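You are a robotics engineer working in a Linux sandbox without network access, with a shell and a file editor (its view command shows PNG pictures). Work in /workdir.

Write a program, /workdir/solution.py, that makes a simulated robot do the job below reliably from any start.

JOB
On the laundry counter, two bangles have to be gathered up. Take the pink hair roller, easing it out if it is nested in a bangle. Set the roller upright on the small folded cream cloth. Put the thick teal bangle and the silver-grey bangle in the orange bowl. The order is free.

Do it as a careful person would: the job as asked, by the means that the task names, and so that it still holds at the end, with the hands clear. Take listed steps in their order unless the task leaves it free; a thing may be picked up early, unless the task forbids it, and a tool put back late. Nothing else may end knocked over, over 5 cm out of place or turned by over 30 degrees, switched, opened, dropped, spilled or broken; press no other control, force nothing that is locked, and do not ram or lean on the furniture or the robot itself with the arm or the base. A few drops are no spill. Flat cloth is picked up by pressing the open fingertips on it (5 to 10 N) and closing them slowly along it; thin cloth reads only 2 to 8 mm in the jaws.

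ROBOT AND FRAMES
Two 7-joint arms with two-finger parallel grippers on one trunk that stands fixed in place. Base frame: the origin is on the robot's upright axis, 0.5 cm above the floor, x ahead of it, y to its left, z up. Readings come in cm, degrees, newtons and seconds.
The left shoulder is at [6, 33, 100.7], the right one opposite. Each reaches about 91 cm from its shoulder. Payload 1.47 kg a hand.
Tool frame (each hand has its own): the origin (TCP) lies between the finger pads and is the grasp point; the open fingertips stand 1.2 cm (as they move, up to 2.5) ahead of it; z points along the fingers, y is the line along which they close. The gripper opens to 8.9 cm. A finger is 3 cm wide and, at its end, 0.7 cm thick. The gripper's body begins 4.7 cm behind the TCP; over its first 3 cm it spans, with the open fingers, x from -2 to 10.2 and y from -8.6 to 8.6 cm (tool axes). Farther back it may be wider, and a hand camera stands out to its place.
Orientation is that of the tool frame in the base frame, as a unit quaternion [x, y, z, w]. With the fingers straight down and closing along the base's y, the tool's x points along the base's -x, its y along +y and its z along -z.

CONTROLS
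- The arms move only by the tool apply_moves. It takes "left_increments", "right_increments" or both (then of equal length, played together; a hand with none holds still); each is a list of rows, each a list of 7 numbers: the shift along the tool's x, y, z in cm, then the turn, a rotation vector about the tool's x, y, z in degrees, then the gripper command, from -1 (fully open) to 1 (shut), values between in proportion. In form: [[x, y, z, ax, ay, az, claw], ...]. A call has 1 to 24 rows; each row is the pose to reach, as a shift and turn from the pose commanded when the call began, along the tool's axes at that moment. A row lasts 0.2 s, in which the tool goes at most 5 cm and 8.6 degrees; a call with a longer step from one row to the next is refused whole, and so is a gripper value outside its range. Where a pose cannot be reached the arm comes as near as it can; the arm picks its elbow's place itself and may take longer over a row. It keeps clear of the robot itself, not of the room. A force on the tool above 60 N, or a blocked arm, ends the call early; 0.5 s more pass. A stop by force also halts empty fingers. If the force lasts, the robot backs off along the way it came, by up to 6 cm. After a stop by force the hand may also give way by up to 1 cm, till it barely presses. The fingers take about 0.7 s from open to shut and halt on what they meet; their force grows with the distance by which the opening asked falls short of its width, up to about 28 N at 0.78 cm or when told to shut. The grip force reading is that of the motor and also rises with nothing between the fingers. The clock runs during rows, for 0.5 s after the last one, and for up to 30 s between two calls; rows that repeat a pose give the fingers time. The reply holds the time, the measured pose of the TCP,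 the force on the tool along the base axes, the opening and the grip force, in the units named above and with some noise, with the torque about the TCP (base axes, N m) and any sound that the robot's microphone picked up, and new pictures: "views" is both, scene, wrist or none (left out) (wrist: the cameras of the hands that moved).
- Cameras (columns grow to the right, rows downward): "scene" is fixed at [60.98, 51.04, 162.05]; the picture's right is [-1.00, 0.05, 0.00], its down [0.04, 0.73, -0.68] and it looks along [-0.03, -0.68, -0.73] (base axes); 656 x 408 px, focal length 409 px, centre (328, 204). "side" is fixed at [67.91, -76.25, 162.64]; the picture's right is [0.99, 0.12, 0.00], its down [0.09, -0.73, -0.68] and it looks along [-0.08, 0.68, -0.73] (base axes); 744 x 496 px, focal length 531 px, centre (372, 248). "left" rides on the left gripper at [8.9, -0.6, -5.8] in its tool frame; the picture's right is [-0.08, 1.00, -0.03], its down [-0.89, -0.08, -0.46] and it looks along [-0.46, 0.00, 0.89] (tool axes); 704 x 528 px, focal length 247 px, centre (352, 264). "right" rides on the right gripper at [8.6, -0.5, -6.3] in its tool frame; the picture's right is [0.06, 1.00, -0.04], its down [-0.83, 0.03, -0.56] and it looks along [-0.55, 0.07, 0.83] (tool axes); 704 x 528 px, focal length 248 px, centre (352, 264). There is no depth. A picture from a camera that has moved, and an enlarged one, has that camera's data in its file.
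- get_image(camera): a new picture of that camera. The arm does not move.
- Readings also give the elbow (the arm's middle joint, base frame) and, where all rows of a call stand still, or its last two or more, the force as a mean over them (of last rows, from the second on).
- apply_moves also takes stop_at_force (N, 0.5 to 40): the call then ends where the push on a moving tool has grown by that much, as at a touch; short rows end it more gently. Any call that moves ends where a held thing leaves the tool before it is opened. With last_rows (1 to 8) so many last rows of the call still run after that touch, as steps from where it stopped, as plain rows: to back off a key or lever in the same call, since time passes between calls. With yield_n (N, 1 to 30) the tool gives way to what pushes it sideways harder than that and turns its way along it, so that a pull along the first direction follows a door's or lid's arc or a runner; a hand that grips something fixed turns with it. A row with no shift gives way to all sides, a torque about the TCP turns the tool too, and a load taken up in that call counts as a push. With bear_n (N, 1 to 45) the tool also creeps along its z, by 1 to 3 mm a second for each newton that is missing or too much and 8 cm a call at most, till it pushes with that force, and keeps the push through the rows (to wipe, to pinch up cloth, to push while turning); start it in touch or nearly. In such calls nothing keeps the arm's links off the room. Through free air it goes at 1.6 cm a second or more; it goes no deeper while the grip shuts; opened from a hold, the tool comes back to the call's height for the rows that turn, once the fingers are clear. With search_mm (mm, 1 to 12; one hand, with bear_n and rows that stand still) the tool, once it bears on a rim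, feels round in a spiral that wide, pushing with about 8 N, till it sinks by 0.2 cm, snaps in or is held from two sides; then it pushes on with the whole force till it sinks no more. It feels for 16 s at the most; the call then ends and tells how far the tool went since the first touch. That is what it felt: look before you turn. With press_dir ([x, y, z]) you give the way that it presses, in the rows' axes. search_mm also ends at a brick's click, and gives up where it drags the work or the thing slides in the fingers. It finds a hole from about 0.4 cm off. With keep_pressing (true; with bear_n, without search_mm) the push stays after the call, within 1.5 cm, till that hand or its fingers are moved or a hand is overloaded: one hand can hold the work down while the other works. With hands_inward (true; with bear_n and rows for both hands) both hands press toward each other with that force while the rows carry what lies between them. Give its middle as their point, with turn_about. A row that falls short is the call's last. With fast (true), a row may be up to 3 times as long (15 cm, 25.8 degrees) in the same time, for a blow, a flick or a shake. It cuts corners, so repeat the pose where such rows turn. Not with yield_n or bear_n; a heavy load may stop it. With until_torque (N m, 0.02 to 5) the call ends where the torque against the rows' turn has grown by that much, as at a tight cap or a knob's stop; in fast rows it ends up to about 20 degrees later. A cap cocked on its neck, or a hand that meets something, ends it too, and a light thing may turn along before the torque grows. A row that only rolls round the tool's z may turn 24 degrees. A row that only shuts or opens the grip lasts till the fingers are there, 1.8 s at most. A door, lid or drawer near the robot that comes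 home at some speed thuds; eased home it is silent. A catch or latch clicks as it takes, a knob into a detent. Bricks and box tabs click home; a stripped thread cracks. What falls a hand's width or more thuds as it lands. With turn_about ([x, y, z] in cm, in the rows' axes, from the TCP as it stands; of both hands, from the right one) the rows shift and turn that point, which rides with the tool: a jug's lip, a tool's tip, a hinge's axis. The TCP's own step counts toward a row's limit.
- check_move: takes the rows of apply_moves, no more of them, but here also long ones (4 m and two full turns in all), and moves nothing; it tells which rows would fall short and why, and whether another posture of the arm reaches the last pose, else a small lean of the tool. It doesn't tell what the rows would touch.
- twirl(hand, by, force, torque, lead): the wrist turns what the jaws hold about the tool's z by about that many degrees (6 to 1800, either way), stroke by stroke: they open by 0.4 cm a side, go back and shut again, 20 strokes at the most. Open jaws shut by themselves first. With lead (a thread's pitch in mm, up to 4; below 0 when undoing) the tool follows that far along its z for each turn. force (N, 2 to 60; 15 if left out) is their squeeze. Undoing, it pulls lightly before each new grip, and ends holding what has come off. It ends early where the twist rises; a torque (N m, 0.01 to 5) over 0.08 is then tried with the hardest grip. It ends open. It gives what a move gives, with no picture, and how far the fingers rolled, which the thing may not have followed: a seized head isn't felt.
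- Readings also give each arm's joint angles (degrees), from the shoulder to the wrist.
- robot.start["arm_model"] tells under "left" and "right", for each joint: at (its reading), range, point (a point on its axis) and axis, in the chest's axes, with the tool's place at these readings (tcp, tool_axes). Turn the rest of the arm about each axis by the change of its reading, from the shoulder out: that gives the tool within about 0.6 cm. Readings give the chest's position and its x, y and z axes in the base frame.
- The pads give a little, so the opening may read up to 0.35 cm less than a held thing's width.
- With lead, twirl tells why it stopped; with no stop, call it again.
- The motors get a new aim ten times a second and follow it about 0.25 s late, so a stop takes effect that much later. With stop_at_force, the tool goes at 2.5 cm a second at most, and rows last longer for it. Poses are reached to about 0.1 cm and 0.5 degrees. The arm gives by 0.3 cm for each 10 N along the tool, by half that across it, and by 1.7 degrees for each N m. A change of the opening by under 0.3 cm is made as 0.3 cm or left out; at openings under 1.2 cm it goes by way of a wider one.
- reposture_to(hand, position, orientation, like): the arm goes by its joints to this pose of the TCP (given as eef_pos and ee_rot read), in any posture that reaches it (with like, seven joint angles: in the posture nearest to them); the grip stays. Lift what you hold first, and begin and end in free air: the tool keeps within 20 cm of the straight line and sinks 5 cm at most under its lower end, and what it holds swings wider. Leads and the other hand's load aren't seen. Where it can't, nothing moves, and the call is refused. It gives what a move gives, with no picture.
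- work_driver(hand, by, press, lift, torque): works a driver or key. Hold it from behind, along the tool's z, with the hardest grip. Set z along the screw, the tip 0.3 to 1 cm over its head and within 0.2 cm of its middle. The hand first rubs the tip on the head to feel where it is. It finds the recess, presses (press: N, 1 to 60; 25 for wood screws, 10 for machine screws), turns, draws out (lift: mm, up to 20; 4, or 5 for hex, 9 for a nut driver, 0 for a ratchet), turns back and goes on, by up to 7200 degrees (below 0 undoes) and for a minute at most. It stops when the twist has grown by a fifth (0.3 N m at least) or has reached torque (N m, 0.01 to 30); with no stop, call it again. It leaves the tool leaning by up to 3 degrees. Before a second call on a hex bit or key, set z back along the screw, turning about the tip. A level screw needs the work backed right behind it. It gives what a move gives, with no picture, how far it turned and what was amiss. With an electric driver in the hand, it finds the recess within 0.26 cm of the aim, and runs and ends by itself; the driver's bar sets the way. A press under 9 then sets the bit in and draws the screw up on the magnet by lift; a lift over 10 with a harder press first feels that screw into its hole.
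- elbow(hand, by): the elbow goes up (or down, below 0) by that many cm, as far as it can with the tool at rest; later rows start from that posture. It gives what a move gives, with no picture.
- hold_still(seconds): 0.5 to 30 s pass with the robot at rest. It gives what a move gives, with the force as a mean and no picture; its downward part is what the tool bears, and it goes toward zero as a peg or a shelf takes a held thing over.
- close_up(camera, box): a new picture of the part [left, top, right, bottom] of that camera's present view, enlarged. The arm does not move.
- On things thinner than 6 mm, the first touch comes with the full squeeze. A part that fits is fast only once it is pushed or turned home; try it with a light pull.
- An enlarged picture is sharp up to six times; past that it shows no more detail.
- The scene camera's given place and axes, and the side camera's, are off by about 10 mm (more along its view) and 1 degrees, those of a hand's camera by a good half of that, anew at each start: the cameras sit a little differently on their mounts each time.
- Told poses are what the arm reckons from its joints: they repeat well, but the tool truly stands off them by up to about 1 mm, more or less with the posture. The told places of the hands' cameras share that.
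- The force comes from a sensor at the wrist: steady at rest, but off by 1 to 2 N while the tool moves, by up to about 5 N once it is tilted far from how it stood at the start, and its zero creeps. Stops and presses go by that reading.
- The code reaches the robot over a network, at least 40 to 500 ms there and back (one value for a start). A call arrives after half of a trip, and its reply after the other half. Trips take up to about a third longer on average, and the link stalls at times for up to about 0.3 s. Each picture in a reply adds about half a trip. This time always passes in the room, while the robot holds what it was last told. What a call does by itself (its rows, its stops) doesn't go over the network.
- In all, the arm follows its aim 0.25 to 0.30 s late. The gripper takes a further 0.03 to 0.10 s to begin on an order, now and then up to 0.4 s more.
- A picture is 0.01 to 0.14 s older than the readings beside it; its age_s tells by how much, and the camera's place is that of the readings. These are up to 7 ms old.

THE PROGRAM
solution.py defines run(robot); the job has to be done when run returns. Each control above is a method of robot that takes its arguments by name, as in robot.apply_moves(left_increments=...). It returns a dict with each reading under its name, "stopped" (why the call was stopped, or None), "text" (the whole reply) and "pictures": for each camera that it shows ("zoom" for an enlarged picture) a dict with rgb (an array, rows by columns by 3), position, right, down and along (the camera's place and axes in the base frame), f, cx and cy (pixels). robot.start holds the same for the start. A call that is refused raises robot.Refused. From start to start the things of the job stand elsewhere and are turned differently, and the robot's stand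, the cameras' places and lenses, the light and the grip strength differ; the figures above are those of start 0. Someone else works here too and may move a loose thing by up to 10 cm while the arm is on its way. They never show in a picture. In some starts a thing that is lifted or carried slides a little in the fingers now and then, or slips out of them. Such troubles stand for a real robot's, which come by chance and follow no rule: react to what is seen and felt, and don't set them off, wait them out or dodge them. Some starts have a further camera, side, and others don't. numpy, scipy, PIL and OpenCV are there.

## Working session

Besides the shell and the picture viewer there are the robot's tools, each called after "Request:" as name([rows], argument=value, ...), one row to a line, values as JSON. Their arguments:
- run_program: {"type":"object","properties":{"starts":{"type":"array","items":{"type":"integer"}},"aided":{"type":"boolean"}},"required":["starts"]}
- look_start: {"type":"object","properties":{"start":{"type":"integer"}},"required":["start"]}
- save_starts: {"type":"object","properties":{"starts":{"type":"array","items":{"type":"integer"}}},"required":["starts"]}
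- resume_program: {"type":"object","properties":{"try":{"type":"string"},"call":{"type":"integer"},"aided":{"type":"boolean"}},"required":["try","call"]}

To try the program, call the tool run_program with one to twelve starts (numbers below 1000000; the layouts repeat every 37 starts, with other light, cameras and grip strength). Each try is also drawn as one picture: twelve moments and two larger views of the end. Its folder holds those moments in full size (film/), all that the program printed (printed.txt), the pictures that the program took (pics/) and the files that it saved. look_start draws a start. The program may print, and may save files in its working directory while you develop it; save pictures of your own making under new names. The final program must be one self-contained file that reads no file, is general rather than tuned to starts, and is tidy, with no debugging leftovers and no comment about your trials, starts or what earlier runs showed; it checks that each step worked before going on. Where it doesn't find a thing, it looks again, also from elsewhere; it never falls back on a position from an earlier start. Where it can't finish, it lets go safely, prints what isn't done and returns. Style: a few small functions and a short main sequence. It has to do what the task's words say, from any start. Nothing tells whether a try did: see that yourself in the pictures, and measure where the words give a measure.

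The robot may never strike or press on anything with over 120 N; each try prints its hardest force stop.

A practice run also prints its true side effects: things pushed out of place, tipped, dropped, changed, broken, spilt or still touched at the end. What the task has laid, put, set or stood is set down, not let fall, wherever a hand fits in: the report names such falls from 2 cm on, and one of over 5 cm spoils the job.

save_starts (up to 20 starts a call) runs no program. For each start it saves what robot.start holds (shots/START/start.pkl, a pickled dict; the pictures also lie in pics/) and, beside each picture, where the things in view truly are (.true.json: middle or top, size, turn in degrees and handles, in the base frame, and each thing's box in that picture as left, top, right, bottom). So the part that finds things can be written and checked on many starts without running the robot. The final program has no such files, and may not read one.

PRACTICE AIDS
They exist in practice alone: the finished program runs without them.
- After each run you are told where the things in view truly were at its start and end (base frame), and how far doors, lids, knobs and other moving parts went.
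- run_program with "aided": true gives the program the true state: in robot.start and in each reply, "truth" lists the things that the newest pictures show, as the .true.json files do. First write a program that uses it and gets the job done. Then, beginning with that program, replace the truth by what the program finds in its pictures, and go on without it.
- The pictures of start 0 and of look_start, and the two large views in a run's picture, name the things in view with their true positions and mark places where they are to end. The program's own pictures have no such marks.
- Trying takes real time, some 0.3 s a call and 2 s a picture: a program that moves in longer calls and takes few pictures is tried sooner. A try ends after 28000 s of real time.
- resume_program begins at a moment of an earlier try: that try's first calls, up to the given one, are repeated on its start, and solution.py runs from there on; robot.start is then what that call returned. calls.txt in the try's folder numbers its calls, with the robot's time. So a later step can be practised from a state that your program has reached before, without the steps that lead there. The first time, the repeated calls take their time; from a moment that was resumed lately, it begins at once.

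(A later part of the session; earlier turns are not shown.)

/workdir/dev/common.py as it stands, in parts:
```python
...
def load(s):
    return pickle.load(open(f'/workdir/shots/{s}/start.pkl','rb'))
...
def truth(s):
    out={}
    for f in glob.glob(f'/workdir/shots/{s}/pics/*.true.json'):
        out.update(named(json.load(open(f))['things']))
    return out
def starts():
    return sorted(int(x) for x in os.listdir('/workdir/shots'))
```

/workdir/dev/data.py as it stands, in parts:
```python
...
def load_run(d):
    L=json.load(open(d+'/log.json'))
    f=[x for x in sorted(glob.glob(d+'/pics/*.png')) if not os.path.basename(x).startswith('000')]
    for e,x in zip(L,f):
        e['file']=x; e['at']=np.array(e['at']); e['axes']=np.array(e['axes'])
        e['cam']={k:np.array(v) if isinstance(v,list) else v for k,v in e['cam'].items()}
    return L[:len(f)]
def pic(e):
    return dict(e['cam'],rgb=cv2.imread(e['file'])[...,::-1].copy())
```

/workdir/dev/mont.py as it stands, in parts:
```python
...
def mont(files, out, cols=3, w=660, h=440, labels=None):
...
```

```bash
cd /workdir; cat dev/aided.py; cat dev/common.py dev/mont.py dev/data.py dev/brief.sh
```

```text
import json, time
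LOG = []
TRUE = {}
def named(things):
    out={}
    for t in things:
        n=t['name']
        if n=='bangle':
            n='teal' if t['size'][2]/t['size'][0]>0.2 else 'silver'
        n={'hair roller':'roller','polishing cloth':'cloth','drip bowl':'bowl'}.get(n,n)
        out[n]=t
    return out
JOB=('roller','teal','silver','bowl','cloth')
def look(hand, tag):
    r = hand.robot.get_image(camera=hand.side)
    t = named(r.get('truth', []))
    print('  look', tag)
    TRUE.update(t)
    p = dict(r['pictures'][hand.side]); p.pop('rgb')
    LOG.append(dict(tag=tag, side=hand.side, at=hand.at.tolist(), axes=hand.axes.tolist(), opening=hand.opening, truth=dict(TRUE), seen=list(t), cam={k: np.asarray(v).tolist() for k, v in p.items()}))
    json.dump(LOG, open('log.json', 'w'))

LAST = {}
_note = Hand.note
def note(self, reply):
    r = _note(self, reply)
    for k, t in named(reply.get('truth', [])).items():
        if 'tilt' not in t or 'socks' in k or 'pod' in k or k == 'flannel': continue
        c = np.array(t['centre']); rel = (c - self.at) @ self.axes
        if k in LAST and (np.linalg.norm(c - LAST[k][0]) > .25) and np.linalg.norm(rel - LAST[k][1]) > .25:
            print('      moved', k, LAST[k][0], '->', c, 'tilt', t['tilt'], 'in tool', LAST[k][1].round(1), '->', rel.round(1))
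        LAST[k] = c, rel
    return r
Hand.note = note

def world():
    b = TRUE['bowl']; s = b['size'][0] / 16; z = b['foot_top_z'][0]
    w = Thing(z=z, s=s)
    w.bowl = Thing(at=np.array([*b['centre'][:2], z]), foot=5.85 * s, rim=7.85 * s, height=b['size'][2])
    w.teal = Thing(at=np.array(TRUE['teal']['centre']), radius=3.0 * s, tube=.72 * s)
    w.silver = Thing(at=np.array(TRUE['silver']['centre']), radius=2.95 * s, tube=.5 * s)
    w.roller = Thing(at=np.array(TRUE['roller']['centre']), radius=1.6 * s, height=6 * s)
    w.cloth = Thing(at=np.array([*TRUE['cloth']['centre'][:2], TRUE['cloth']['foot_top_z'][1]]))
    return w

def bowl_top(bowl, xy, margin):
    r = np.linalg.norm(xy - bowl.at[:2], axis=-1)
    return bowl.at[2] + np.interp(r, [bowl.foot - .15 - margin, bowl.rim - .15 - margin, bowl.rim + 1.0, bowl.rim + 1.2], [.3, bowl.height + margin, bowl.height + margin, -1])

def ground(w, xy, skip=()):
    g = bowl_top(w.bowl, xy, .4)
    for k, t in TRUE.items():
        if k in skip or k == 'bowl' or 'foot_top_z' not in t or abs(t['foot_top_z'][0] - w.z) > 3: continue
        a = np.radians(t['yaw']); d = (xy - t['centre'][:2]) @ np.array([[np.cos(a), -np.sin(a)], [np.sin(a), np.cos(a)]])
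        g = np.where((np.abs(d) < np.array(t['size'][:2]) / 2 + (2 if t['size'][2] > 12 else 1)).all(-1), np.maximum(g, t['foot_top_z'][1] + .5), g)
    return g

def way_out(at, axes, height):
    d = UP - axes[:, 2]
    return at + np.multiply.outer(height - at[..., 2], d / d[2])

def clash(w, at, axes, pts, skip):
    P = at + pts @ axes.T
    return max(0, (ground(w, P[:, :2], skip) - P[:, 2]).max())

def pinch_pose(w, ring, axes, side):
    tilt = np.arcsin(abs(axes[2, 0])) + 1e-6
    ahead = np.cross(UP, axes[:, 1]) * 1.0
    near = -ring.tube * np.tan(tilt)
    far = min(ring.tube / np.tan(tilt), near + 2 * PAD_HALF / np.cos(tilt))
    corner = ring.at - UP * ring.tube - side * (ring.radius - .33) * axes[:, 1] - ahead * (near + far) / 2
    return corner - axes @ [-PAD_HALF, 0, 2.5]

def plan_pinch(w, hand, name):
    ring = getattr(w, name); best = None
    pts = np.vstack(hand_parts(2 * (ring.radius - .33) - PAD_THICK))
    for tilt, turn, side in itertools.product((0, 30, 35, 40, 45, 50, 55), range(-90, 91, 10), (1, -1)):
        axes = orient(hand.bearing(ring.at) + turn, tilt)
        at = pinch_pose(w, ring, axes, side)
        top = way_out(at + 2.5 * UP, axes, w.z + 14)
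        if max(hand.stretch(p, axes) for p in (at, at + 2.5 * UP, top)) > ARM_LENGTH - .5: continue
        cost = (tilt / 20) ** 2 + abs(turn) / 200 + 3 * max(clash(w, p, axes, pts, (name,)) for p in (at, (at + top) / 2, top))
        if best is None or cost < best.cost: best = Thing(cost=cost, at=at, axes=axes, top=top, info=(tilt, turn, side))
    if best:
        a = np.linspace(0, 2 * np.pi, 16, endpoint=False)
        best.load = (ring.at + ring.radius * np.c_[np.cos(a), np.sin(a), 0 * a] - best.at) @ best.axes
    return best

def plan_lay(w, hand, ring, load):
    best = None; bowl = w.bowl
    pts = np.vstack(hand_parts(2 * ring.tube + 1.2))
    yaw = hand.bearing(bowl.at)
    spots = bowl.at + np.array(list(itertools.product(np.arange(-7, 3, .5), np.arange(-3, 3.1, .5), [0]))) @ orient(yaw, 0).T
    for tilt, turn, roll in itertools.product(range(0, 56, 4), (-20, 0, 20), (-90, -60, -30, -15, 0, 15, 30, 60, 90)):
        axes = orient(yaw + turn, tilt, roll)
        at = spots[hand.stretch(spots + 7 * UP, axes) < ARM_LENGTH + 1]
        if not len(at): continue
        H, G = pts @ axes.T, load @ axes.T
        hand_z = (bowl_top(bowl, at[:, None, :2] + H[:, :2], .45) - H[:, 2]).max(1)
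        ring_z = (bowl_top(bowl, at[:, None, :2] + G[:, :2], ring.tube + .2) + ring.tube - G[:, 2]).max(1)
        at[:, 2] = np.maximum(hand_z, ring_z)
        top = way_out(at, axes, bowl.at[2] + bowl.height + 1.5 + ring.tube - G[:, 2].min())
        floor = bowl.at[2] + .3 + ring.tube
        mid, low = at[:, 2] + G[:, 2].mean() - floor, at[:, 2] + G[:, 2].min() - floor
        cost = mid + .5 * low + abs(roll) / 300 + 100 * (np.maximum(hand.stretch(at, axes), hand.stretch(top, axes)) > ARM_LENGTH)
        i = cost.argmin()
        if best is None or cost[i] < best.cost:
            c = cost[i] + max(clash(w, p, axes, pts, ('teal', 'silver')) for p in (at[i], (at[i] + top[i]) / 2, top[i]))
            if best is None or c < best.cost: best = Thing(cost=c, at=at[i], axes=axes, top=top[i], spare=at[i, 2] - hand_z[i], info=(tilt, turn, roll, mid[i].round(1), low[i].round(1)))
    return best if best and best.cost < 50 else None

def plan_roller(w, hand):
    roller = w.roller; best = None
    pts = np.vstack(hand_parts(5.2))
    for tilt in range(20, 66, 5):
        ends = []
        for foot, skip in ((roller.at - UP * roller.height / 2, ('roller', 'teal')), (w.cloth.at, ('cloth', 'roller'))):
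            b = None
            for turn in range(-90, 91, 5):
                axes = orient(hand.bearing(foot) + turn, tilt)
                at = foot + UP * (roller.height - .7) - np.cross(UP, axes[:, 1]) * .6 * np.sin(np.radians(tilt))
                top = way_out(at + 2.5 * UP, axes, w.z + 16.5)
                if max(hand.stretch(p, axes) for p in (at, at + 2.5 * UP, top)) > ARM_LENGTH: continue
                cost = abs(turn) / 200 + 3 * max(clash(w, p, axes, pts, skip) for p in (at, (at + top) / 2, top))
                if b is None or cost < b.cost: b = Thing(cost=cost, at=at, axes=axes, top=top, info=(tilt, turn))
            ends.append(b)
        if all(ends):
            cost = ends[0].cost + ends[1].cost + abs(tilt - 28) / 20 + max(hand.stretch(e.at, e.axes) for e in ends) / 100
            if best is None or cost < best.cost: best = Thing(cost=cost, hand=hand, pick=ends[0], put=ends[1])
    return best

def park(hand):
    if not hand.parked:
        b = hand.bearing(hand.at)
        hand.move(hand.station(hand.sign * b, 42, 22), orient(b, 20), 4.5)
        hand.move(hand.station(65, 36, 22), orient(hand.sign * 65, 10), 4.5)
    hand.parked = True

def go(hands, hand, plan):
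    for h in hands:
        if h is not hand: park(h)
    if hand.parked:
        b = hand.bearing(plan.top)
        hand.move(hand.station(hand.sign * b, 42, max(plan.top[2] - hand.shoulder[2], 5)), orient(b, 20), 4.5)
    hand.parked = False
    w = world(); pts = np.vstack(hand_parts(max(hand.opening, hand.asked))); routes = []
    def pulled(p, limit):
        d = (p - hand.shoulder) * [1, 1, 0]; return p - d * max(0, 1 - limit / np.linalg.norm(d))
    for limit in (99, 76, 70, 64, 58, 52):
        way = [(hand.at, hand.axes), (pulled(hand.at, limit), hand.axes), (pulled(plan.top, limit), plan.axes), (plan.top, plan.axes)]
        c = 0
        for (a, A), (b, B) in zip(way, way[1:]):
            turn = Rotation.from_matrix(A.T @ B).as_rotvec()
            for k in np.linspace(0, 1, 15): c = max(c, clash(w, a + k * (b - a), A @ Rotation.from_rotvec(turn * k).as_matrix(), pts, JOB))
        routes.append((c + (99 - limit) / 200, limit, way))
    c, limit, way = min(routes, key=lambda r: r[0])
    if c: print('route', c, limit)
    for p, A in way[1:]:
        if np.linalg.norm(p - hand.at) > .4 or np.abs(A - hand.axes).max() > .02: hand.move(p, A)

def survey(hand):
    for b, tilt, roll, d, h in ((20, 58, 10, 50, 25), (5, 20, 60, 46, 20), (-5, 62, 0, 52, 26), (-20, 35, -55, 48, 20), (-32, 56, 0, 54, 24)):
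        hand.move(hand.station(b, d, h), orient(hand.sign * b, tilt, hand.sign * roll), 4.5)
        look(hand, 'survey')
    hand.parked = False
    park(hand)

def run(robot):
    import sys, traceback
    out = sys.stdout; sys.stdout = open('trace.txt', 'w', buffering=1)
    try: job(robot)
    except Exception: traceback.print_exc(-1, file=out)

def job(robot):
    np.set_printoptions(suppress=True, precision=2, linewidth=200, legacy='1.25')
    TRUE.update(named(robot.start['truth']))
    hands = [Hand(robot, 'left'), Hand(robot, 'right')]
    for hand in sorted(hands, key=lambda h: -h.sign * h.at[1]):
        hand.note(robot.reposture_to(hand=hand.side, position=hand.station(65, 36, 22).tolist(), orientation=Rotation.from_matrix(orient(hand.sign * 65, 10)).as_quat().tolist(), like=[-65, 0, 0, 70, 0, 100, 0]))
        hand.parked = True
    for hand in hands: survey(hand)
    w = world()
    plan = min(filter(None, (plan_roller(w, h) for h in hands)), key=lambda p: p.cost); hand = plan.hand
    hand.asked = 5.2
    for k in range(3):
        print('roller', hand.side, plan.cost, plan.pick.info, plan.put.info)
        go(hands, hand, plan.pick); look(hand, 'roller'); w = world(); old, plan = plan, plan_roller(w, hand)
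        if np.linalg.norm(old.pick.at - plan.pick.at) < 1: break
    p = plan.pick
    hand.move(p.at + 4.5 * UP - (p.at - p.top) * [.2, .2, 0], p.axes); look(hand, 'roller_near'); hand.move(p.at, p.axes, 1); hand.grip(0, 6)
    hand.move(p.at + 2.5 * UP, p.axes, .5); hand.move(p.top, p.axes, 2); look(hand, 'roller_held')
    for k in range(3):
        go(hands, hand, plan.put); look(hand, 'cloth'); w.cloth = world().cloth; old, plan = plan, plan_roller(w, hand)
        if np.linalg.norm(old.put.at - plan.put.at) < 1: break
    p = plan.put
    hand.move(p.at + 2.5 * UP, p.axes, 2); print('put', p.at); hand.glide(p.at - .8 * UP, p.axes, .15, stop_at_force=3)
    hand.grip(6, 6); hand.move(hand.at + 3 * UP, p.axes, 1); hand.move(p.top, p.axes); look(hand, 'roller_done')
    for name in ('teal', 'silver'):
        for k in range(3):
            w = world(); ring = getattr(w, name); opts = []; t0 = time.process_time()
            for h in hands:
                g = plan_pinch(w, h, name); l = g and plan_lay(w, h, ring, g.load)
                if l: opts.append((g.cost + l.cost, h, g, l)); print(name, h.side, round(g.cost, 2), g.info, round(l.cost, 2), l.info, round(time.process_time() - t0, 1))
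            _, hand, g, l = min(opts, key=lambda o: o[0])
            hand.asked = 2 * (ring.radius - .33) - PAD_THICK
            go(hands, hand, g); look(hand, name)
            if np.linalg.norm(getattr(world(), name).at - ring.at) < .2: break
        grow = (2.5 - tip_ahead(hand.opening)) * g.axes[:, 2]
        hand.move(g.at + 2.0 * UP, g.axes, 2); look(hand, name + '_near'); print('pinch', g.at, 'touch expected', g.at[2] + grow[2])
        hand.glide(g.at - 1.3 * UP, g.axes, .15, stop_at_force=3)
        hand.move(hand.at + UP * (.1 - grow[2]), g.axes); hand.grip(0, 6)
        hand.move(g.at + 2.5 * UP, g.axes, .7); hand.move(g.top, g.axes, 2); look(hand, name + '_held'); print('      load planned', g.load.mean(0))
        for k in range(3):
            go(hands, hand, l); look(hand, 'bowl')
            if np.linalg.norm(world().bowl.at - w.bowl.at) < .2: break
            w = world(); l = plan_lay(w, hand, ring, g.load)
        hand.move(way_out(l.at, l.axes, l.at[2] + 3), l.axes, 1.5); print('lay', l.at, l.spare)
        hand.glide(way_out(l.at, l.axes, l.at[2] - min(l.spare, .3)), l.axes, .15, stop_at_force=3)
        look(hand, name + '_low')
        hand.grip(2 * ring.tube + 1.2, 3); hand.move(way_out(l.at, l.axes, hand.at[2] + 3), l.axes, .7); hand.move(l.top, l.axes, 2); look(hand, name + '_done')
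    b = hand.bearing(hand.at); hand.move(hand.station(hand.sign * b, np.linalg.norm((w.bowl.at - hand.shoulder)[:2]) - 14, w.z + 20 - hand.shoulder[2]), orient(b, 50)); look(hand, 'end'); park(hand); robot.get_image(camera='scene')
import json,glob,pickle,os,numpy as np
def load(s):
    return pickle.load(open(f'/workdir/shots/{s}/start.pkl','rb'))
def named(things):
    out={}
    for t in things:
        n=t['name']
        if n=='bangle':
            n='teal' if t['size'][2]/t['size'][0]>0.2 else 'silver'
        n={'hair roller':'roller','polishing cloth':'cloth','drip bowl':'bowl'}.get(n,n)
        out[n]=t
    return out
def truth(s):
    out={}
    for f in glob.glob(f'/workdir/shots/{s}/pics/*.true.json'):
        out.update(named(json.load(open(f))['things']))
    return out
def starts():
    return sorted(int(x) for x in os.listdir('/workdir/shots'))
import sys, cv2, numpy as np
def mont(files, out, cols=3, w=660, h=440, labels=None):
    ims=[]
    for i,f in enumerate(files):
        im=cv2.imread(f) if isinstance(f,str) else f
        s=min(w/im.shape[1],h/im.shape[0])
        im=cv2.resize(im,None,fx=s,fy=s,interpolation=cv2.INTER_AREA if s<1 else cv2.INTER_CUBIC)
        c=np.zeros((h,w,3),np.uint8); c[:min(h,im.shape[0]),:min(w,im.shape[1])]=im[:h,:w]
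        lab=labels[i] if labels else (f if isinstance(f,str) else str(i))
        cv2.putText(c,str(lab),(4,14),0,0.45,(0,255,255),1)
        ims.append(c)
    while len(ims)%cols: ims.append(np.zeros((h,w,3),np.uint8))
    cv2.imwrite(out,np.vstack([np.hstack(ims[i:i+cols]) for i in range(0,len(ims),cols)]))
if __name__=='__main__':
    mont(sys.argv[2:],sys.argv[1])
import json,glob,cv2,numpy as np,os
def load_run(d):
    L=json.load(open(d+'/log.json'))
    f=[x for x in sorted(glob.glob(d+'/pics/*.png')) if not os.path.basename(x).startswith('000')]
    for e,x in zip(L,f):
        e['file']=x; e['at']=np.array(e['at']); e['axes']=np.array(e['axes'])
        e['cam']={k:np.array(v) if isinstance(v,list) else v for k,v in e['cam'].items()}
    return L[:len(f)]
def pic(e):
    return dict(e['cam'],rgb=cv2.imread(e['file'])[...,::-1].copy())
for d in "$@"; do echo "== $d"; cat $d/printed.txt | tail -1 | cut -c1-200; python3 - $d <<'P'
import sys,re
last='';prev=''
for l in open(sys.argv[1]+'/trace.txt'):
    l=l.rstrip()
    if l.startswith('  look'): last=l[7:]
    elif re.match(r'    [lr] t',l):
        prev=re.sub(r' q \[.*el \[[^]]*\]','',l).strip()
        if '{' in l or ('stopped' in l and 'as much as' not in l): print('  !',last,prev[:220])
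    elif 'moved' in l:
        v=[list(map(float,x.split())) for x in re.findall(r'\[([^]]*)\]',l)]
        d=sum((a-b)**2 for a,b in zip(v[0],v[1]))**.5
        if last.endswith('_low') and l.split()[1]!='bowl' and d<6: print('    laid',l.split()[1],'drop %.1f'%(v[0][2]-v[1][2]))
        elif not(last.endswith('_near') and d<.8): print('  ',last,'|',prev[2:48],'|',re.sub(' +',' ',l.strip())[6:])
    elif l.startswith('route'): print(l)
P
done
```

```bash
cd /workdir; grep -n "teal_held" -A22 runs/007_start1030/trace.txt | sed 's/ q \[.*el \[[^]]*\]//' | cut -c1-220 | head -40; echo; grep -n "silver_held" -A22 runs/007_start1013/trace.txt | sed 's/ q \[.*el \[[^]]*\]//' | cut -c1-220; grep -E "^(teal|silver|roller)" runs/007_start1030/trace.txt runs/007_start1013/trace.txt runs/007_start53/trace.txt
```

```text
61:  look teal_held
62-      load planned [-0.    2.78  1.75]
63-    r t 102.6 [ 75.92  -2.72 106.09] w 2.08 gf 28.2 F [0.9, -0.2, -0.6]  
64-  look bowl
65-    r t 104.8 [77.31 -1.94 98.63] w 2.08 gf 27.7 F [0.9, -0.1, 0.3]  
66-lay [77.93 -1.81 95.47] 0.0
67-    r t 110.1 [77.85 -1.82 95.73] w 2.04 gf 28.0 F [0.5, -0.3, 0.7] stopped in row 22 (right hand): the force on the tool changed by as much as was asked; the commanded pose now  
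68-  look teal_low
69-    r t 112.0 [77.83 -1.85 95.69] w 2.73 gf 0.0 F [0.8, -0.3, -0.4]  
70-      moved teal [78.3 -4.1 93.4] -> [78.2 -4.5 93.4] tilt 23 in tool [-0.   2.6  2. ] -> [-0.   3.   1.8]
71-    r t 113.7 [77.25 -2.07 98.75] w 2.73 gf 0.2 F [0.7, -0.4, -0.2]  
72-    r t 115.2 [ 75.85  -2.74 106.01] w 2.73 gf 0.2 F [0.6, -0.4, -0.2]  
73-  look teal_done
74-silver left 2.25 (30, 0, 1) 1.72 (32, 0, 60, 1.5, 0.0) 1.8
75-silver right 0.0 (0, 0, 1) 1.42 (24, 0, 30, 1.3, 0.1) 4.0
76-    r t 122.5 [ 53.21 -22.74 104.94] w 4.72 gf 0.0 F [0.4, 0.0, -0.4]  
77-      moved teal [ 76.3  -5.4 103.7] -> [ 53.8 -26.7 103.2] tilt 2 in tool [0.  3.  1.9] -> [-0.1  4.   1.7]
78-  look silver
79-    r t 124.5 [ 53.22 -22.74  95.61] w 4.72 gf 0.0 F [0.0, -0.2, -0.3]  
80-  look silver_near
81-pinch [ 53.17 -22.7   93.58] touch expected 93.38392856842181
82-    r t 127.6 [ 53.17 -22.67  94.47] w 4.72 gf 0.0 F [0.3, 0.2, 0.1] stopped in row 11 (right hand): the force on the tool changed by as much as was asked; the commanded pose now  
83-    r t 128.5 [ 53.19 -22.7   94.86] w 4.72 gf 0.0 F [0.3, -0.2, -0.2]  

89:  look silver_held
90-      load planned [-0.    2.77  1.97]
91-    r t 158.8 [ 56.66 -20.06 106.35] w 1.59 gf 21.5 F [0.0, -0.1, -0.5]  
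92-  look bowl
93-    r t 161.2 [ 57.07 -20.21  98.55] w 1.59 gf 22.1 F [-0.1, -0.2, -0.3]  
94-lay [ 57.37 -20.2   95.61] 0.2114766596538118
95-    r t 164.4 [ 57.21 -20.15  97.13] w 1.59 gf 21.9 F [0.2, -0.1, 0.3] stopped in row 12 (right hand): the force on the tool changed by as much as was asked; the commanded pose now  
96-  look silver_low
97-    r t 166.4 [ 57.21 -20.17  97.12] w 2.27 gf 0.0 F [0.1, 0.0, -0.2]  
98-      moved teal [ 56.1 -22.5  93.6] -> [ 56.  -22.8  93.6] tilt 0 in tool [-1.3  2.5  3.4] -> [-1.4  2.7  3.4]
99-      moved silver [ 57.2 -22.9  95. ] -> [ 57.1 -23.3  95. ] tilt 8 in tool [0.  2.7 2.2] -> [-0.1  3.1  2.1]
100-    r t 168.2 [ 57.09 -20.13 100.15] w 2.27 gf 0.2 F [0.1, 0.1, 0.2]  
101-    r t 169.8 [ 56.62 -20.16 106.31] w 2.27 gf 0.0 F [-0.2, -0.3, 0.0]  
102-  look silver_done
103-    r t 172.5 [ 43.28 -23.55 112.31] w 2.27 gf 0.0 F [0.6, -0.4, 0.4]  
104-      moved teal [ 56.  -22.8  93.6] -> [ 57.2 -23.   93.6] tilt 0 in tool [-2.   2.7 12.5] -> [-5.5  2.9 22.5]
105-      moved silver [ 56.5 -23.3 104.2] -> [ 55.2 -21.1  94.4] tilt 160 in tool [-0.   3.1  2.1] -> [-5.8  0.6 20.8]
106-  look end
107-    r t 174.4 [ 46.65 -22.71 122.77] w 2.27 gf 0.1 F [0.2, 0.3, -0.3]  
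108-    r t 177.8 [ 21.15 -65.55 122.91] w 2.27 gf 0.1 F [0.2, -0.1, 0.3]  
runs/007_start1030/trace.txt:roller right 0.5364575101170813 (30, 0) (30, 0)
runs/007_start1030/trace.txt:teal left 0.25 (0, -50, -1) 1.85 (32, 0, -60, 1.6, 0.0) 1.8
runs/007_start1030/trace.txt:teal right 0.0 (0, 0, 1) 1.36 (24, 0, 30, 1.3, 0.0) 3.9
runs/007_start1030/trace.txt:silver left 2.25 (30, 0, 1) 1.72 (32, 0, 60, 1.5, 0.0) 1.8
runs/007_start1030/trace.txt:silver right 0.0 (0, 0, 1) 1.42 (24, 0, 30, 1.3, 0.1) 4.0
runs/007_start1013/trace.txt:roller left 0.6562484682711666 (30, 0) (30, 0)
runs/007_start1013/trace.txt:teal left 0.0 (0, 0, 1) 0.96 (16, 0, 30, 0.9, 0.0) 2.6
runs/007_start1013/trace.txt:teal right 0.0 (0, 0, 1) 0.54 (8, 0, 30, 0.4, 0.0) 5.7
runs/007_start1013/trace.txt:silver left 4.0 (40, 0, -1) 0.82 (28, 0, -15, 0.8, 0.0) 2.0
runs/007_start1013/trace.txt:silver right 0.0 (0, 0, 1) 0.43 (8, -20, 0, 0.4, 0.0) 4.8
runs/007_start53/trace.txt:roller left 11.69256919729482 (40, 25) (40, 0)
```

```bash
cd /workdir/dev; python3 -c "
from data import *; from mont import mont
fs=[];ls=[]
for d,n in (('007_start1030','teal'),('007_start1013','silver')):
    for e in load_run('../runs/'+d):
        if e['tag'] in (n+'_held',n+'_low',n+'_done'):
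            fs.append(cv2.imread(e['file'])[150:480,150:560]); ls.append(d+e['tag'])
mont(fs,'m1.jpg',3,520,420,ls)
"
```

```text
(no output)
```

View /workdir/dev/m1.jpg

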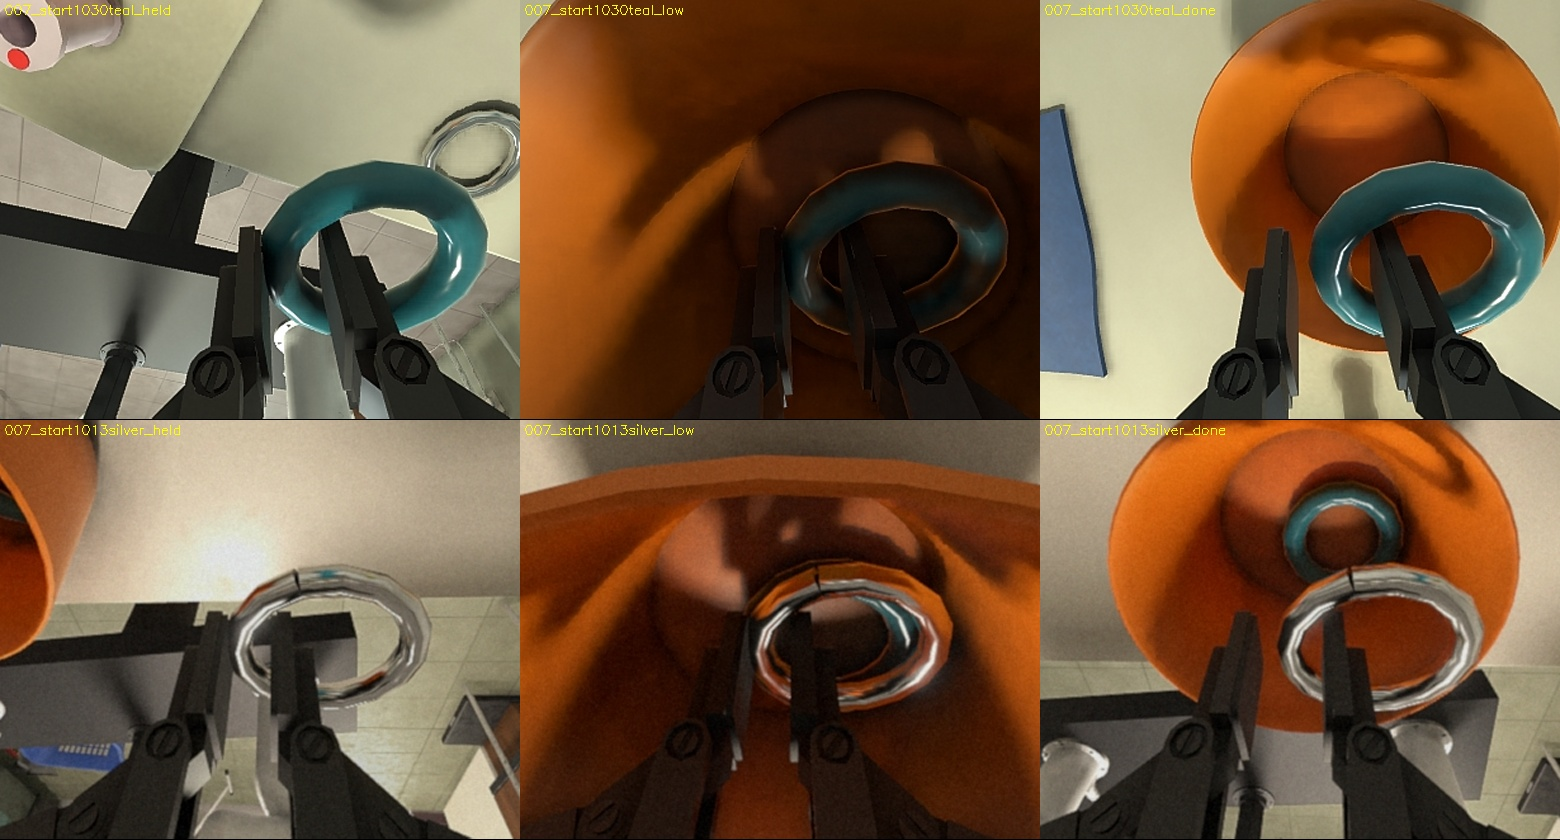

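```bash
cd /workdir/dev; python3 - <<'P'
from data import *
import glob
np.set_printoptions(precision=2,suppress=True,linewidth=200)
for d in sorted(glob.glob('../runs/00[567]*')):
    L=load_run(d)
    for n in ('teal','silver'):
        E={e['tag']:e for e in L if e['tag'].startswith(n)}
        if n+'_held' not in E: continue
        e=E[n+'_held']; tilt=np.degrees(np.arccos(-e['axes'][2,2]))
        if tilt<10: continue
        o=[]
        for t in ('_held','_low'):
            if n+t in E:
                e=E[n+t]; o.append(f"w {e['opening']} rel {(np.array(e['truth'][n]['centre'])-e['at'])@e['axes']} tilt {e['truth'][n].get('tilt')}")
        print(d[8:],n,round(tilt),' | '.join(o))
from common import *
for s in starts()[:12]:
    T=truth(s)
    try: print(s, [round(x,3) for x in (T['bowl']['foot_top_z'][0]/88.3,T['bowl']['size'][0]/16,T['bowl']['size'][2]/9.07,T['teal']['size'][0]/7.4,T['silver']['size'][0]/6.9,T['roller']['size'][2]/6,T['cloth']['size'][0]/14.2)])
    except KeyError as e: print(s,e)
P
```

```text
005_start22 teal 30 w 1.36 rel [-1.04  2.58  1.98] tilt 6 | w 1.36 rel [-1.08  2.56  2.05] tilt 18
006_start34 teal 20 w 1.53 rel [-0.83  2.87  2.27] tilt 7 | w 1.48 rel [-0.85  2.84  2.17] tilt 18
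006_start4 teal 10 w 2.11 rel [0.03 2.75 2.19] tilt 0 | w 2.11 rel [-0.06  2.78  2.16] tilt 6
006_start7 teal 20 w 1.61 rel [-0.82  2.99  2.28] tilt 7 | w 1.52 rel [-0.78  2.93  2.32] tilt 12
006_start7 silver 20 w 1.08 rel [-0.6  -2.91  2.5 ] tilt 1 | w 1.03 rel [-0.51 -2.82  1.95] tilt 2
006_start8 silver 20 w 0.94 rel [-1.04  2.65  2.19] tilt 3 | w 0.94 rel [-1.01  2.65  2.17] tilt 10
006_start9 silver 20 w 0.99 rel [-1.33  2.64  2.15] tilt 10 | w 0.99 rel [-1.34  2.62  2.1 ] tilt 10
007_start1022 silver 30 w 0.95 rel [-0.72  2.72  2.51] tilt 0 | w 0.95 rel [-0.71  2.72  2.4 ] tilt 10
007_start1024 silver 30 w 0.96 rel [-1.31  2.67  2.18] tilt 0 | w 0.96 rel [-1.02  2.59  1.71] tilt 10
007_start1025 teal 30 w 1.72 rel [-0.75  2.57  2.21] tilt 1 | w 1.68 rel [-0.85  2.53  2.2 ] tilt 14
007_start1027 silver 30 w 1.11 rel [-0.97  3.12  2.24] tilt 0 | w 1.08 rel [-0.81  3.02  2.17] tilt 33
007_start1029 silver 30 w 0.96 rel [-1.32  2.66  2.06] tilt 0 | w 0.96 rel [-1.27  2.69  2.02] tilt 10
007_start1031 teal 30 w 1.48 rel [-0.82  2.67  2.29] tilt 1 | w 1.44 rel [-0.88  2.7   2.19] tilt 14
007_start1034 teal 30 w 1.85 rel [-0.73  2.96  2.17] tilt 0 | w 1.85 rel [-0.84  2.92  2.16] tilt 14
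0 [0.95, 0.956, 0.959, 1.068, 1.058, 0.967, 0.958]
1 [1.082, 1.075, 1.08, 1.203, 1.188, 1.083, 1.077]
2 [1.065, 1.062, 1.058, 1.189, 1.174, 1.067, 1.063]
3 [1.062, 1.062, 1.058, 1.189, 1.174, 1.067, 1.063]
4 [1.026, 1.038, 1.036, 1.149, 1.145, 1.033, 1.035]
5 [0.909, 0.925, 0.926, 1.027, 1.014, 0.917, 0.923]
6 [0.931, 0.938, 0.937, 1.041, 1.029, 0.933, 0.937]
7 [1.031, 1.038, 1.036, 1.149, 1.145, 1.033, 1.035]
8 [0.952, 0.956, 0.959, 1.068, 1.043, 0.95, 0.958]
9 [0.967, 0.963, 0.959, 1.068, 1.058, 0.967, 0.965]
10 [0.923, 0.938, 0.937, 1.041, 1.029, 0.933, 0.937]
11 [1.029, 1.031, 1.025, 1.149, 1.13, 1.033, 1.028]
```

```bash
cd /workdir/dev; python3 -c "
from data import *; from mont import mont
L=load_run('../runs/007_start53')
fs=[e['file'] for e in L[:12]]
mont(fs,'m1.jpg',4,480,360,[e['side']+e['tag'] for e in L[:12]])
"
```

```text
(no output)
```

View /workdir/dev/m1.jpg

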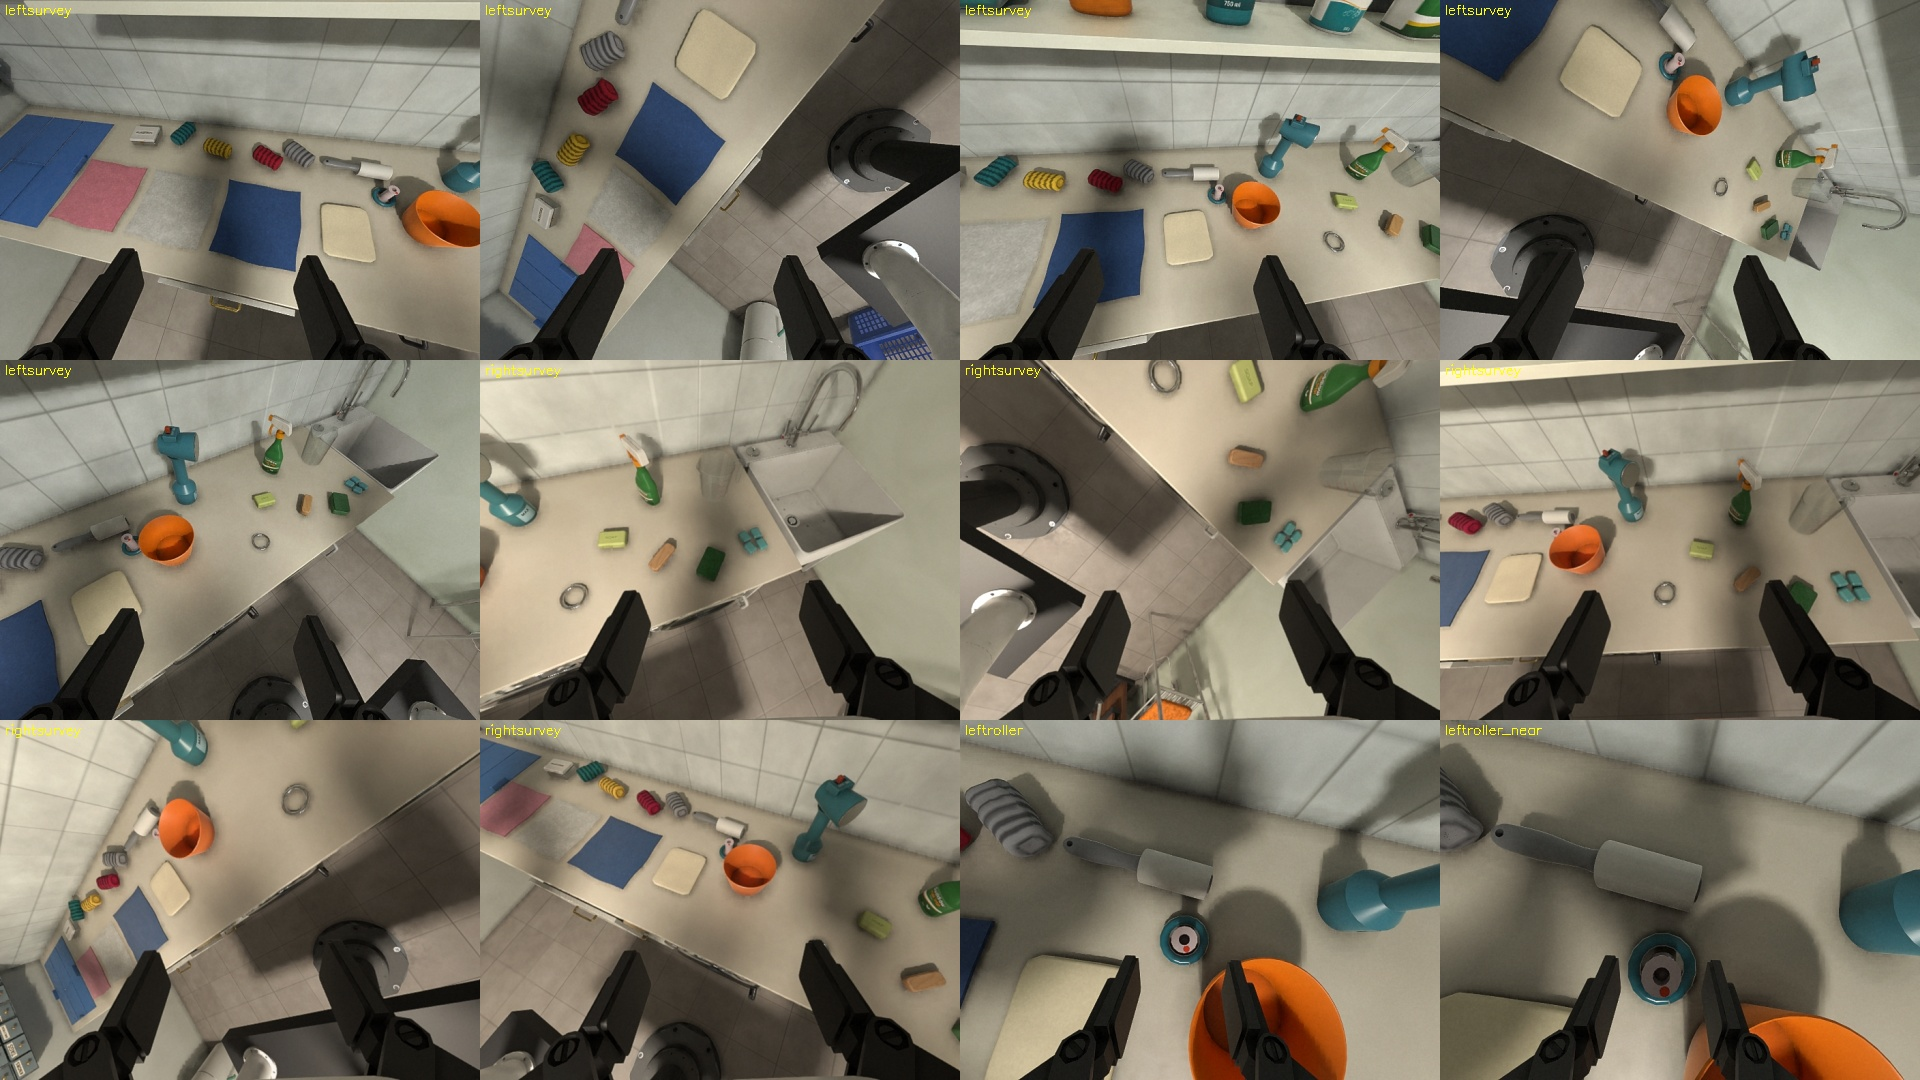

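```bash
cd /workdir/dev; cat calib0.py; python3 - <<'P'
from common import *
T=truth(0)
for k,v in T.items(): print(k,{a:b for a,b in v.items() if a not in('name','box')})
P
```

```text
from data import *
from motion import *
from common import load,starts
import sys,time
M=[]
for s in starts():
    d=load(s)
    for side in('left','right'):
        R=Rotation.from_quat(d[side+'_ee_rot']).as_matrix(); c=d['pictures'][side]
        M.append([*((c['position']-d[side+'_eef_pos'])@R),*(c['along']@R),(c['right']@R)[0]])
print(np.min(M,0).round(2),np.max(M,0).round(2))
def calibrate(es):
    sift=cv2.SIFT_create(contrastThreshold=0.008,enable_precise_upscale=True); F=[]
    for e in es:
        p=pic(e); g=cv2.cvtColor(p['rgb'],cv2.COLOR_RGB2GRAY)
        k,d=sift.detectAndCompute(g,None)
        uv=np.array([x.pt for x in k])+.5
        F.append((np.c_[(uv-[p['cx'],p['cy']])/p['f'],np.ones(len(uv))],d,np.c_[p['right'],p['down'],p['along']],p['position'],np.array([x.size for x in k])))
    I=[];J=[];A=[];B=[];S=[]
    for i,j in itertools.combinations(range(len(F)),2):
        for m,n in cv2.BFMatcher().knnMatch(F[i][1],F[j][1],k=2):
            a,b=F[i][0][m.queryIdx],F[j][0][m.trainIdx]
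            if m.distance<.8*n.distance and np.linalg.norm(a-b)>.02: I.append(i);J.append(j);A.append(a);B.append(b);S.append(max(F[i][4][m.queryIdx],F[j][4][m.trainIdx]))
    A=np.array(A);B=np.array(B);S=np.array(S);Rs=np.array([f[2] for f in F]);Ps=np.array([f[3] for f in F])
    def res(v):
        R=Rs@Rotation.from_rotvec(v[:3],degrees=True).as_matrix(); P=Ps+Rs@v[3:]
        a=np.einsum('nij,nj->ni',R[I],A); b=np.einsum('nij,nj->ni',R[J],B); t=P[J]-P[I]
        la=np.einsum('nij,ni->nj',R[I],np.cross(t,b)); lb=np.einsum('nij,ni->nj',R[J],np.cross(t,a))
        return p['f']*(la*A).sum(1)/np.sqrt((la[:,:2]**2+lb[:,:2]**2).sum(1))
    v=np.zeros(6)
    for gate in(12,4,1.5):
        ok=np.abs(res(v))<gate
        o=least_squares(lambda v:np.r_[res(v)[ok],v*.1],v,loss='cauchy',f_scale=gate/5); v=o.x
    r=res(v)[ok]; sd=np.sqrt(np.diag(np.linalg.inv(o.jac.T@o.jac)))*1.48*np.median(abs(r))
    return v,ok.sum(),len(ok),np.median(abs(r)),sd
for d in sorted(glob.glob('../runs/005*')):
    L=load_run(d)
    for side in('left','right'):
        es=[e for e in L if e['tag']=='survey' and e['side']==side]; t=time.time()
        v,n,N,m,sd=calibrate(es); print(d,side,v.round(2),n,N,m.round(2),sd.round(2),round(time.time()-t,1))
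        es=[e for e in L if e['side']==side and e['tag'] in('survey','roller','cloth','teal','silver','silver_done')]
        if len(es)>5: v,n,N,m,sd=calibrate(es); print('      all views       ',side,v.round(2),n,N,m.round(2),sd.round(2))
roller {'centre': [72.5, -38.5, 86.8], 'size': [3.1, 3.1, 5.8], 'yaw': -171.0, 'tilt': 0, 'foot_top_z': [83.9, 89.7]}
cloth {'centre': [65.2, 13.9, 84.5], 'size': [13.6, 15.5, 1.2], 'yaw': -89.0, 'tilt': 0, 'foot_top_z': [83.9, 85.1]}
teal {'centre': [72.5, -38.5, 84.6], 'size': [7.9, 7.9, 1.8], 'yaw': -171.0, 'tilt': 0, 'foot_top_z': [83.7, 85.5]}
bowl {'centre': [87.6, -28.5, 88.3], 'size': [15.3, 15.0, 8.7], 'yaw': 8.0, 'tilt': 0, 'foot_top_z': [83.9, 92.6]}
silver {'centre': [58.7, -41.9, 84.4], 'size': [7.3, 7.3, 1.3], 'yaw': 110.0, 'tilt': 0, 'foot_top_z': [83.8, 85.0]}
```

```bash
cd /workdir/dev; cat > calib1.py <<'P'
from data import *
from motion import *
import sys,time,pickle
from multiprocessing import Pool
cv2.setNumThreads(1)
def feats(p):
    sift=cv2.SIFT_create(contrastThreshold=0.008,enable_precise_upscale=True)
    k,d=sift.detectAndCompute(cv2.cvtColor(p['rgb'],cv2.COLOR_RGB2GRAY),None)
    uv=np.array([x.pt for x in k])+.5
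    return (np.c_[(uv-[p['cx'],p['cy']])/p['f'],np.ones(len(uv))],np.sqrt(d/d.sum(1,keepdims=True)),np.c_[p['right'],p['down'],p['along']],p['position'],np.array([x.size for x in k]),p['f'])
def match(F):
    I=[];J=[];A=[];B=[];S=[]
    for i,j in itertools.combinations(range(len(F)),2):
        for m,n in cv2.BFMatcher().knnMatch(F[i][1],F[j][1],k=2):
            a,b=F[i][0][m.queryIdx],F[j][0][m.trainIdx]
            if m.distance<.8*n.distance and np.linalg.norm(a-b)>.02: I.append(i);J.append(j);A.append(a);B.append(b);S.append(max(F[i][4][m.queryIdx],F[j][4][m.trainIdx]))
    return dict(I=np.array(I),J=np.array(J),A=np.array(A),B=np.array(B),S=np.array(S),Rs=np.array([f[2] for f in F]),Ps=np.array([f[3] for f in F]),f=F[0][5])
def startpic(d,side):
    j=json.load(open(f'{d}/pics/000_{side}.json'))
    return j
def job(a):
    d,side=a; L=load_run(d)
    es=[e for e in L if e['tag']=='survey' and e['side']==side]
    ps=[pic(e) for e in es]
    more=[pic(e) for e in L if e['side']==side and e['tag'] in('roller','cloth','teal','silver','end')]
    return a,match([feats(p) for p in ps+more])
if __name__=='__main__':
    jobs=[(d,s) for d in sorted(glob.glob('../runs/00[67]*')) for s in('left','right')]
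    with Pool(2) as P: pickle.dump(dict(P.map(job,jobs)),open('matches.pkl','wb'))
P
ls ../runs/006_start1/pics | head; time python3 calib1.py
```

```text
000_left.json
000_left.png
000_right.json
000_right.png
000_scene.json
000_scene.png
000_side.json
000_side.png
005_left.json
005_left.png
real	1m14.240s
user	2m2.366s
sys	0m1.176s
```

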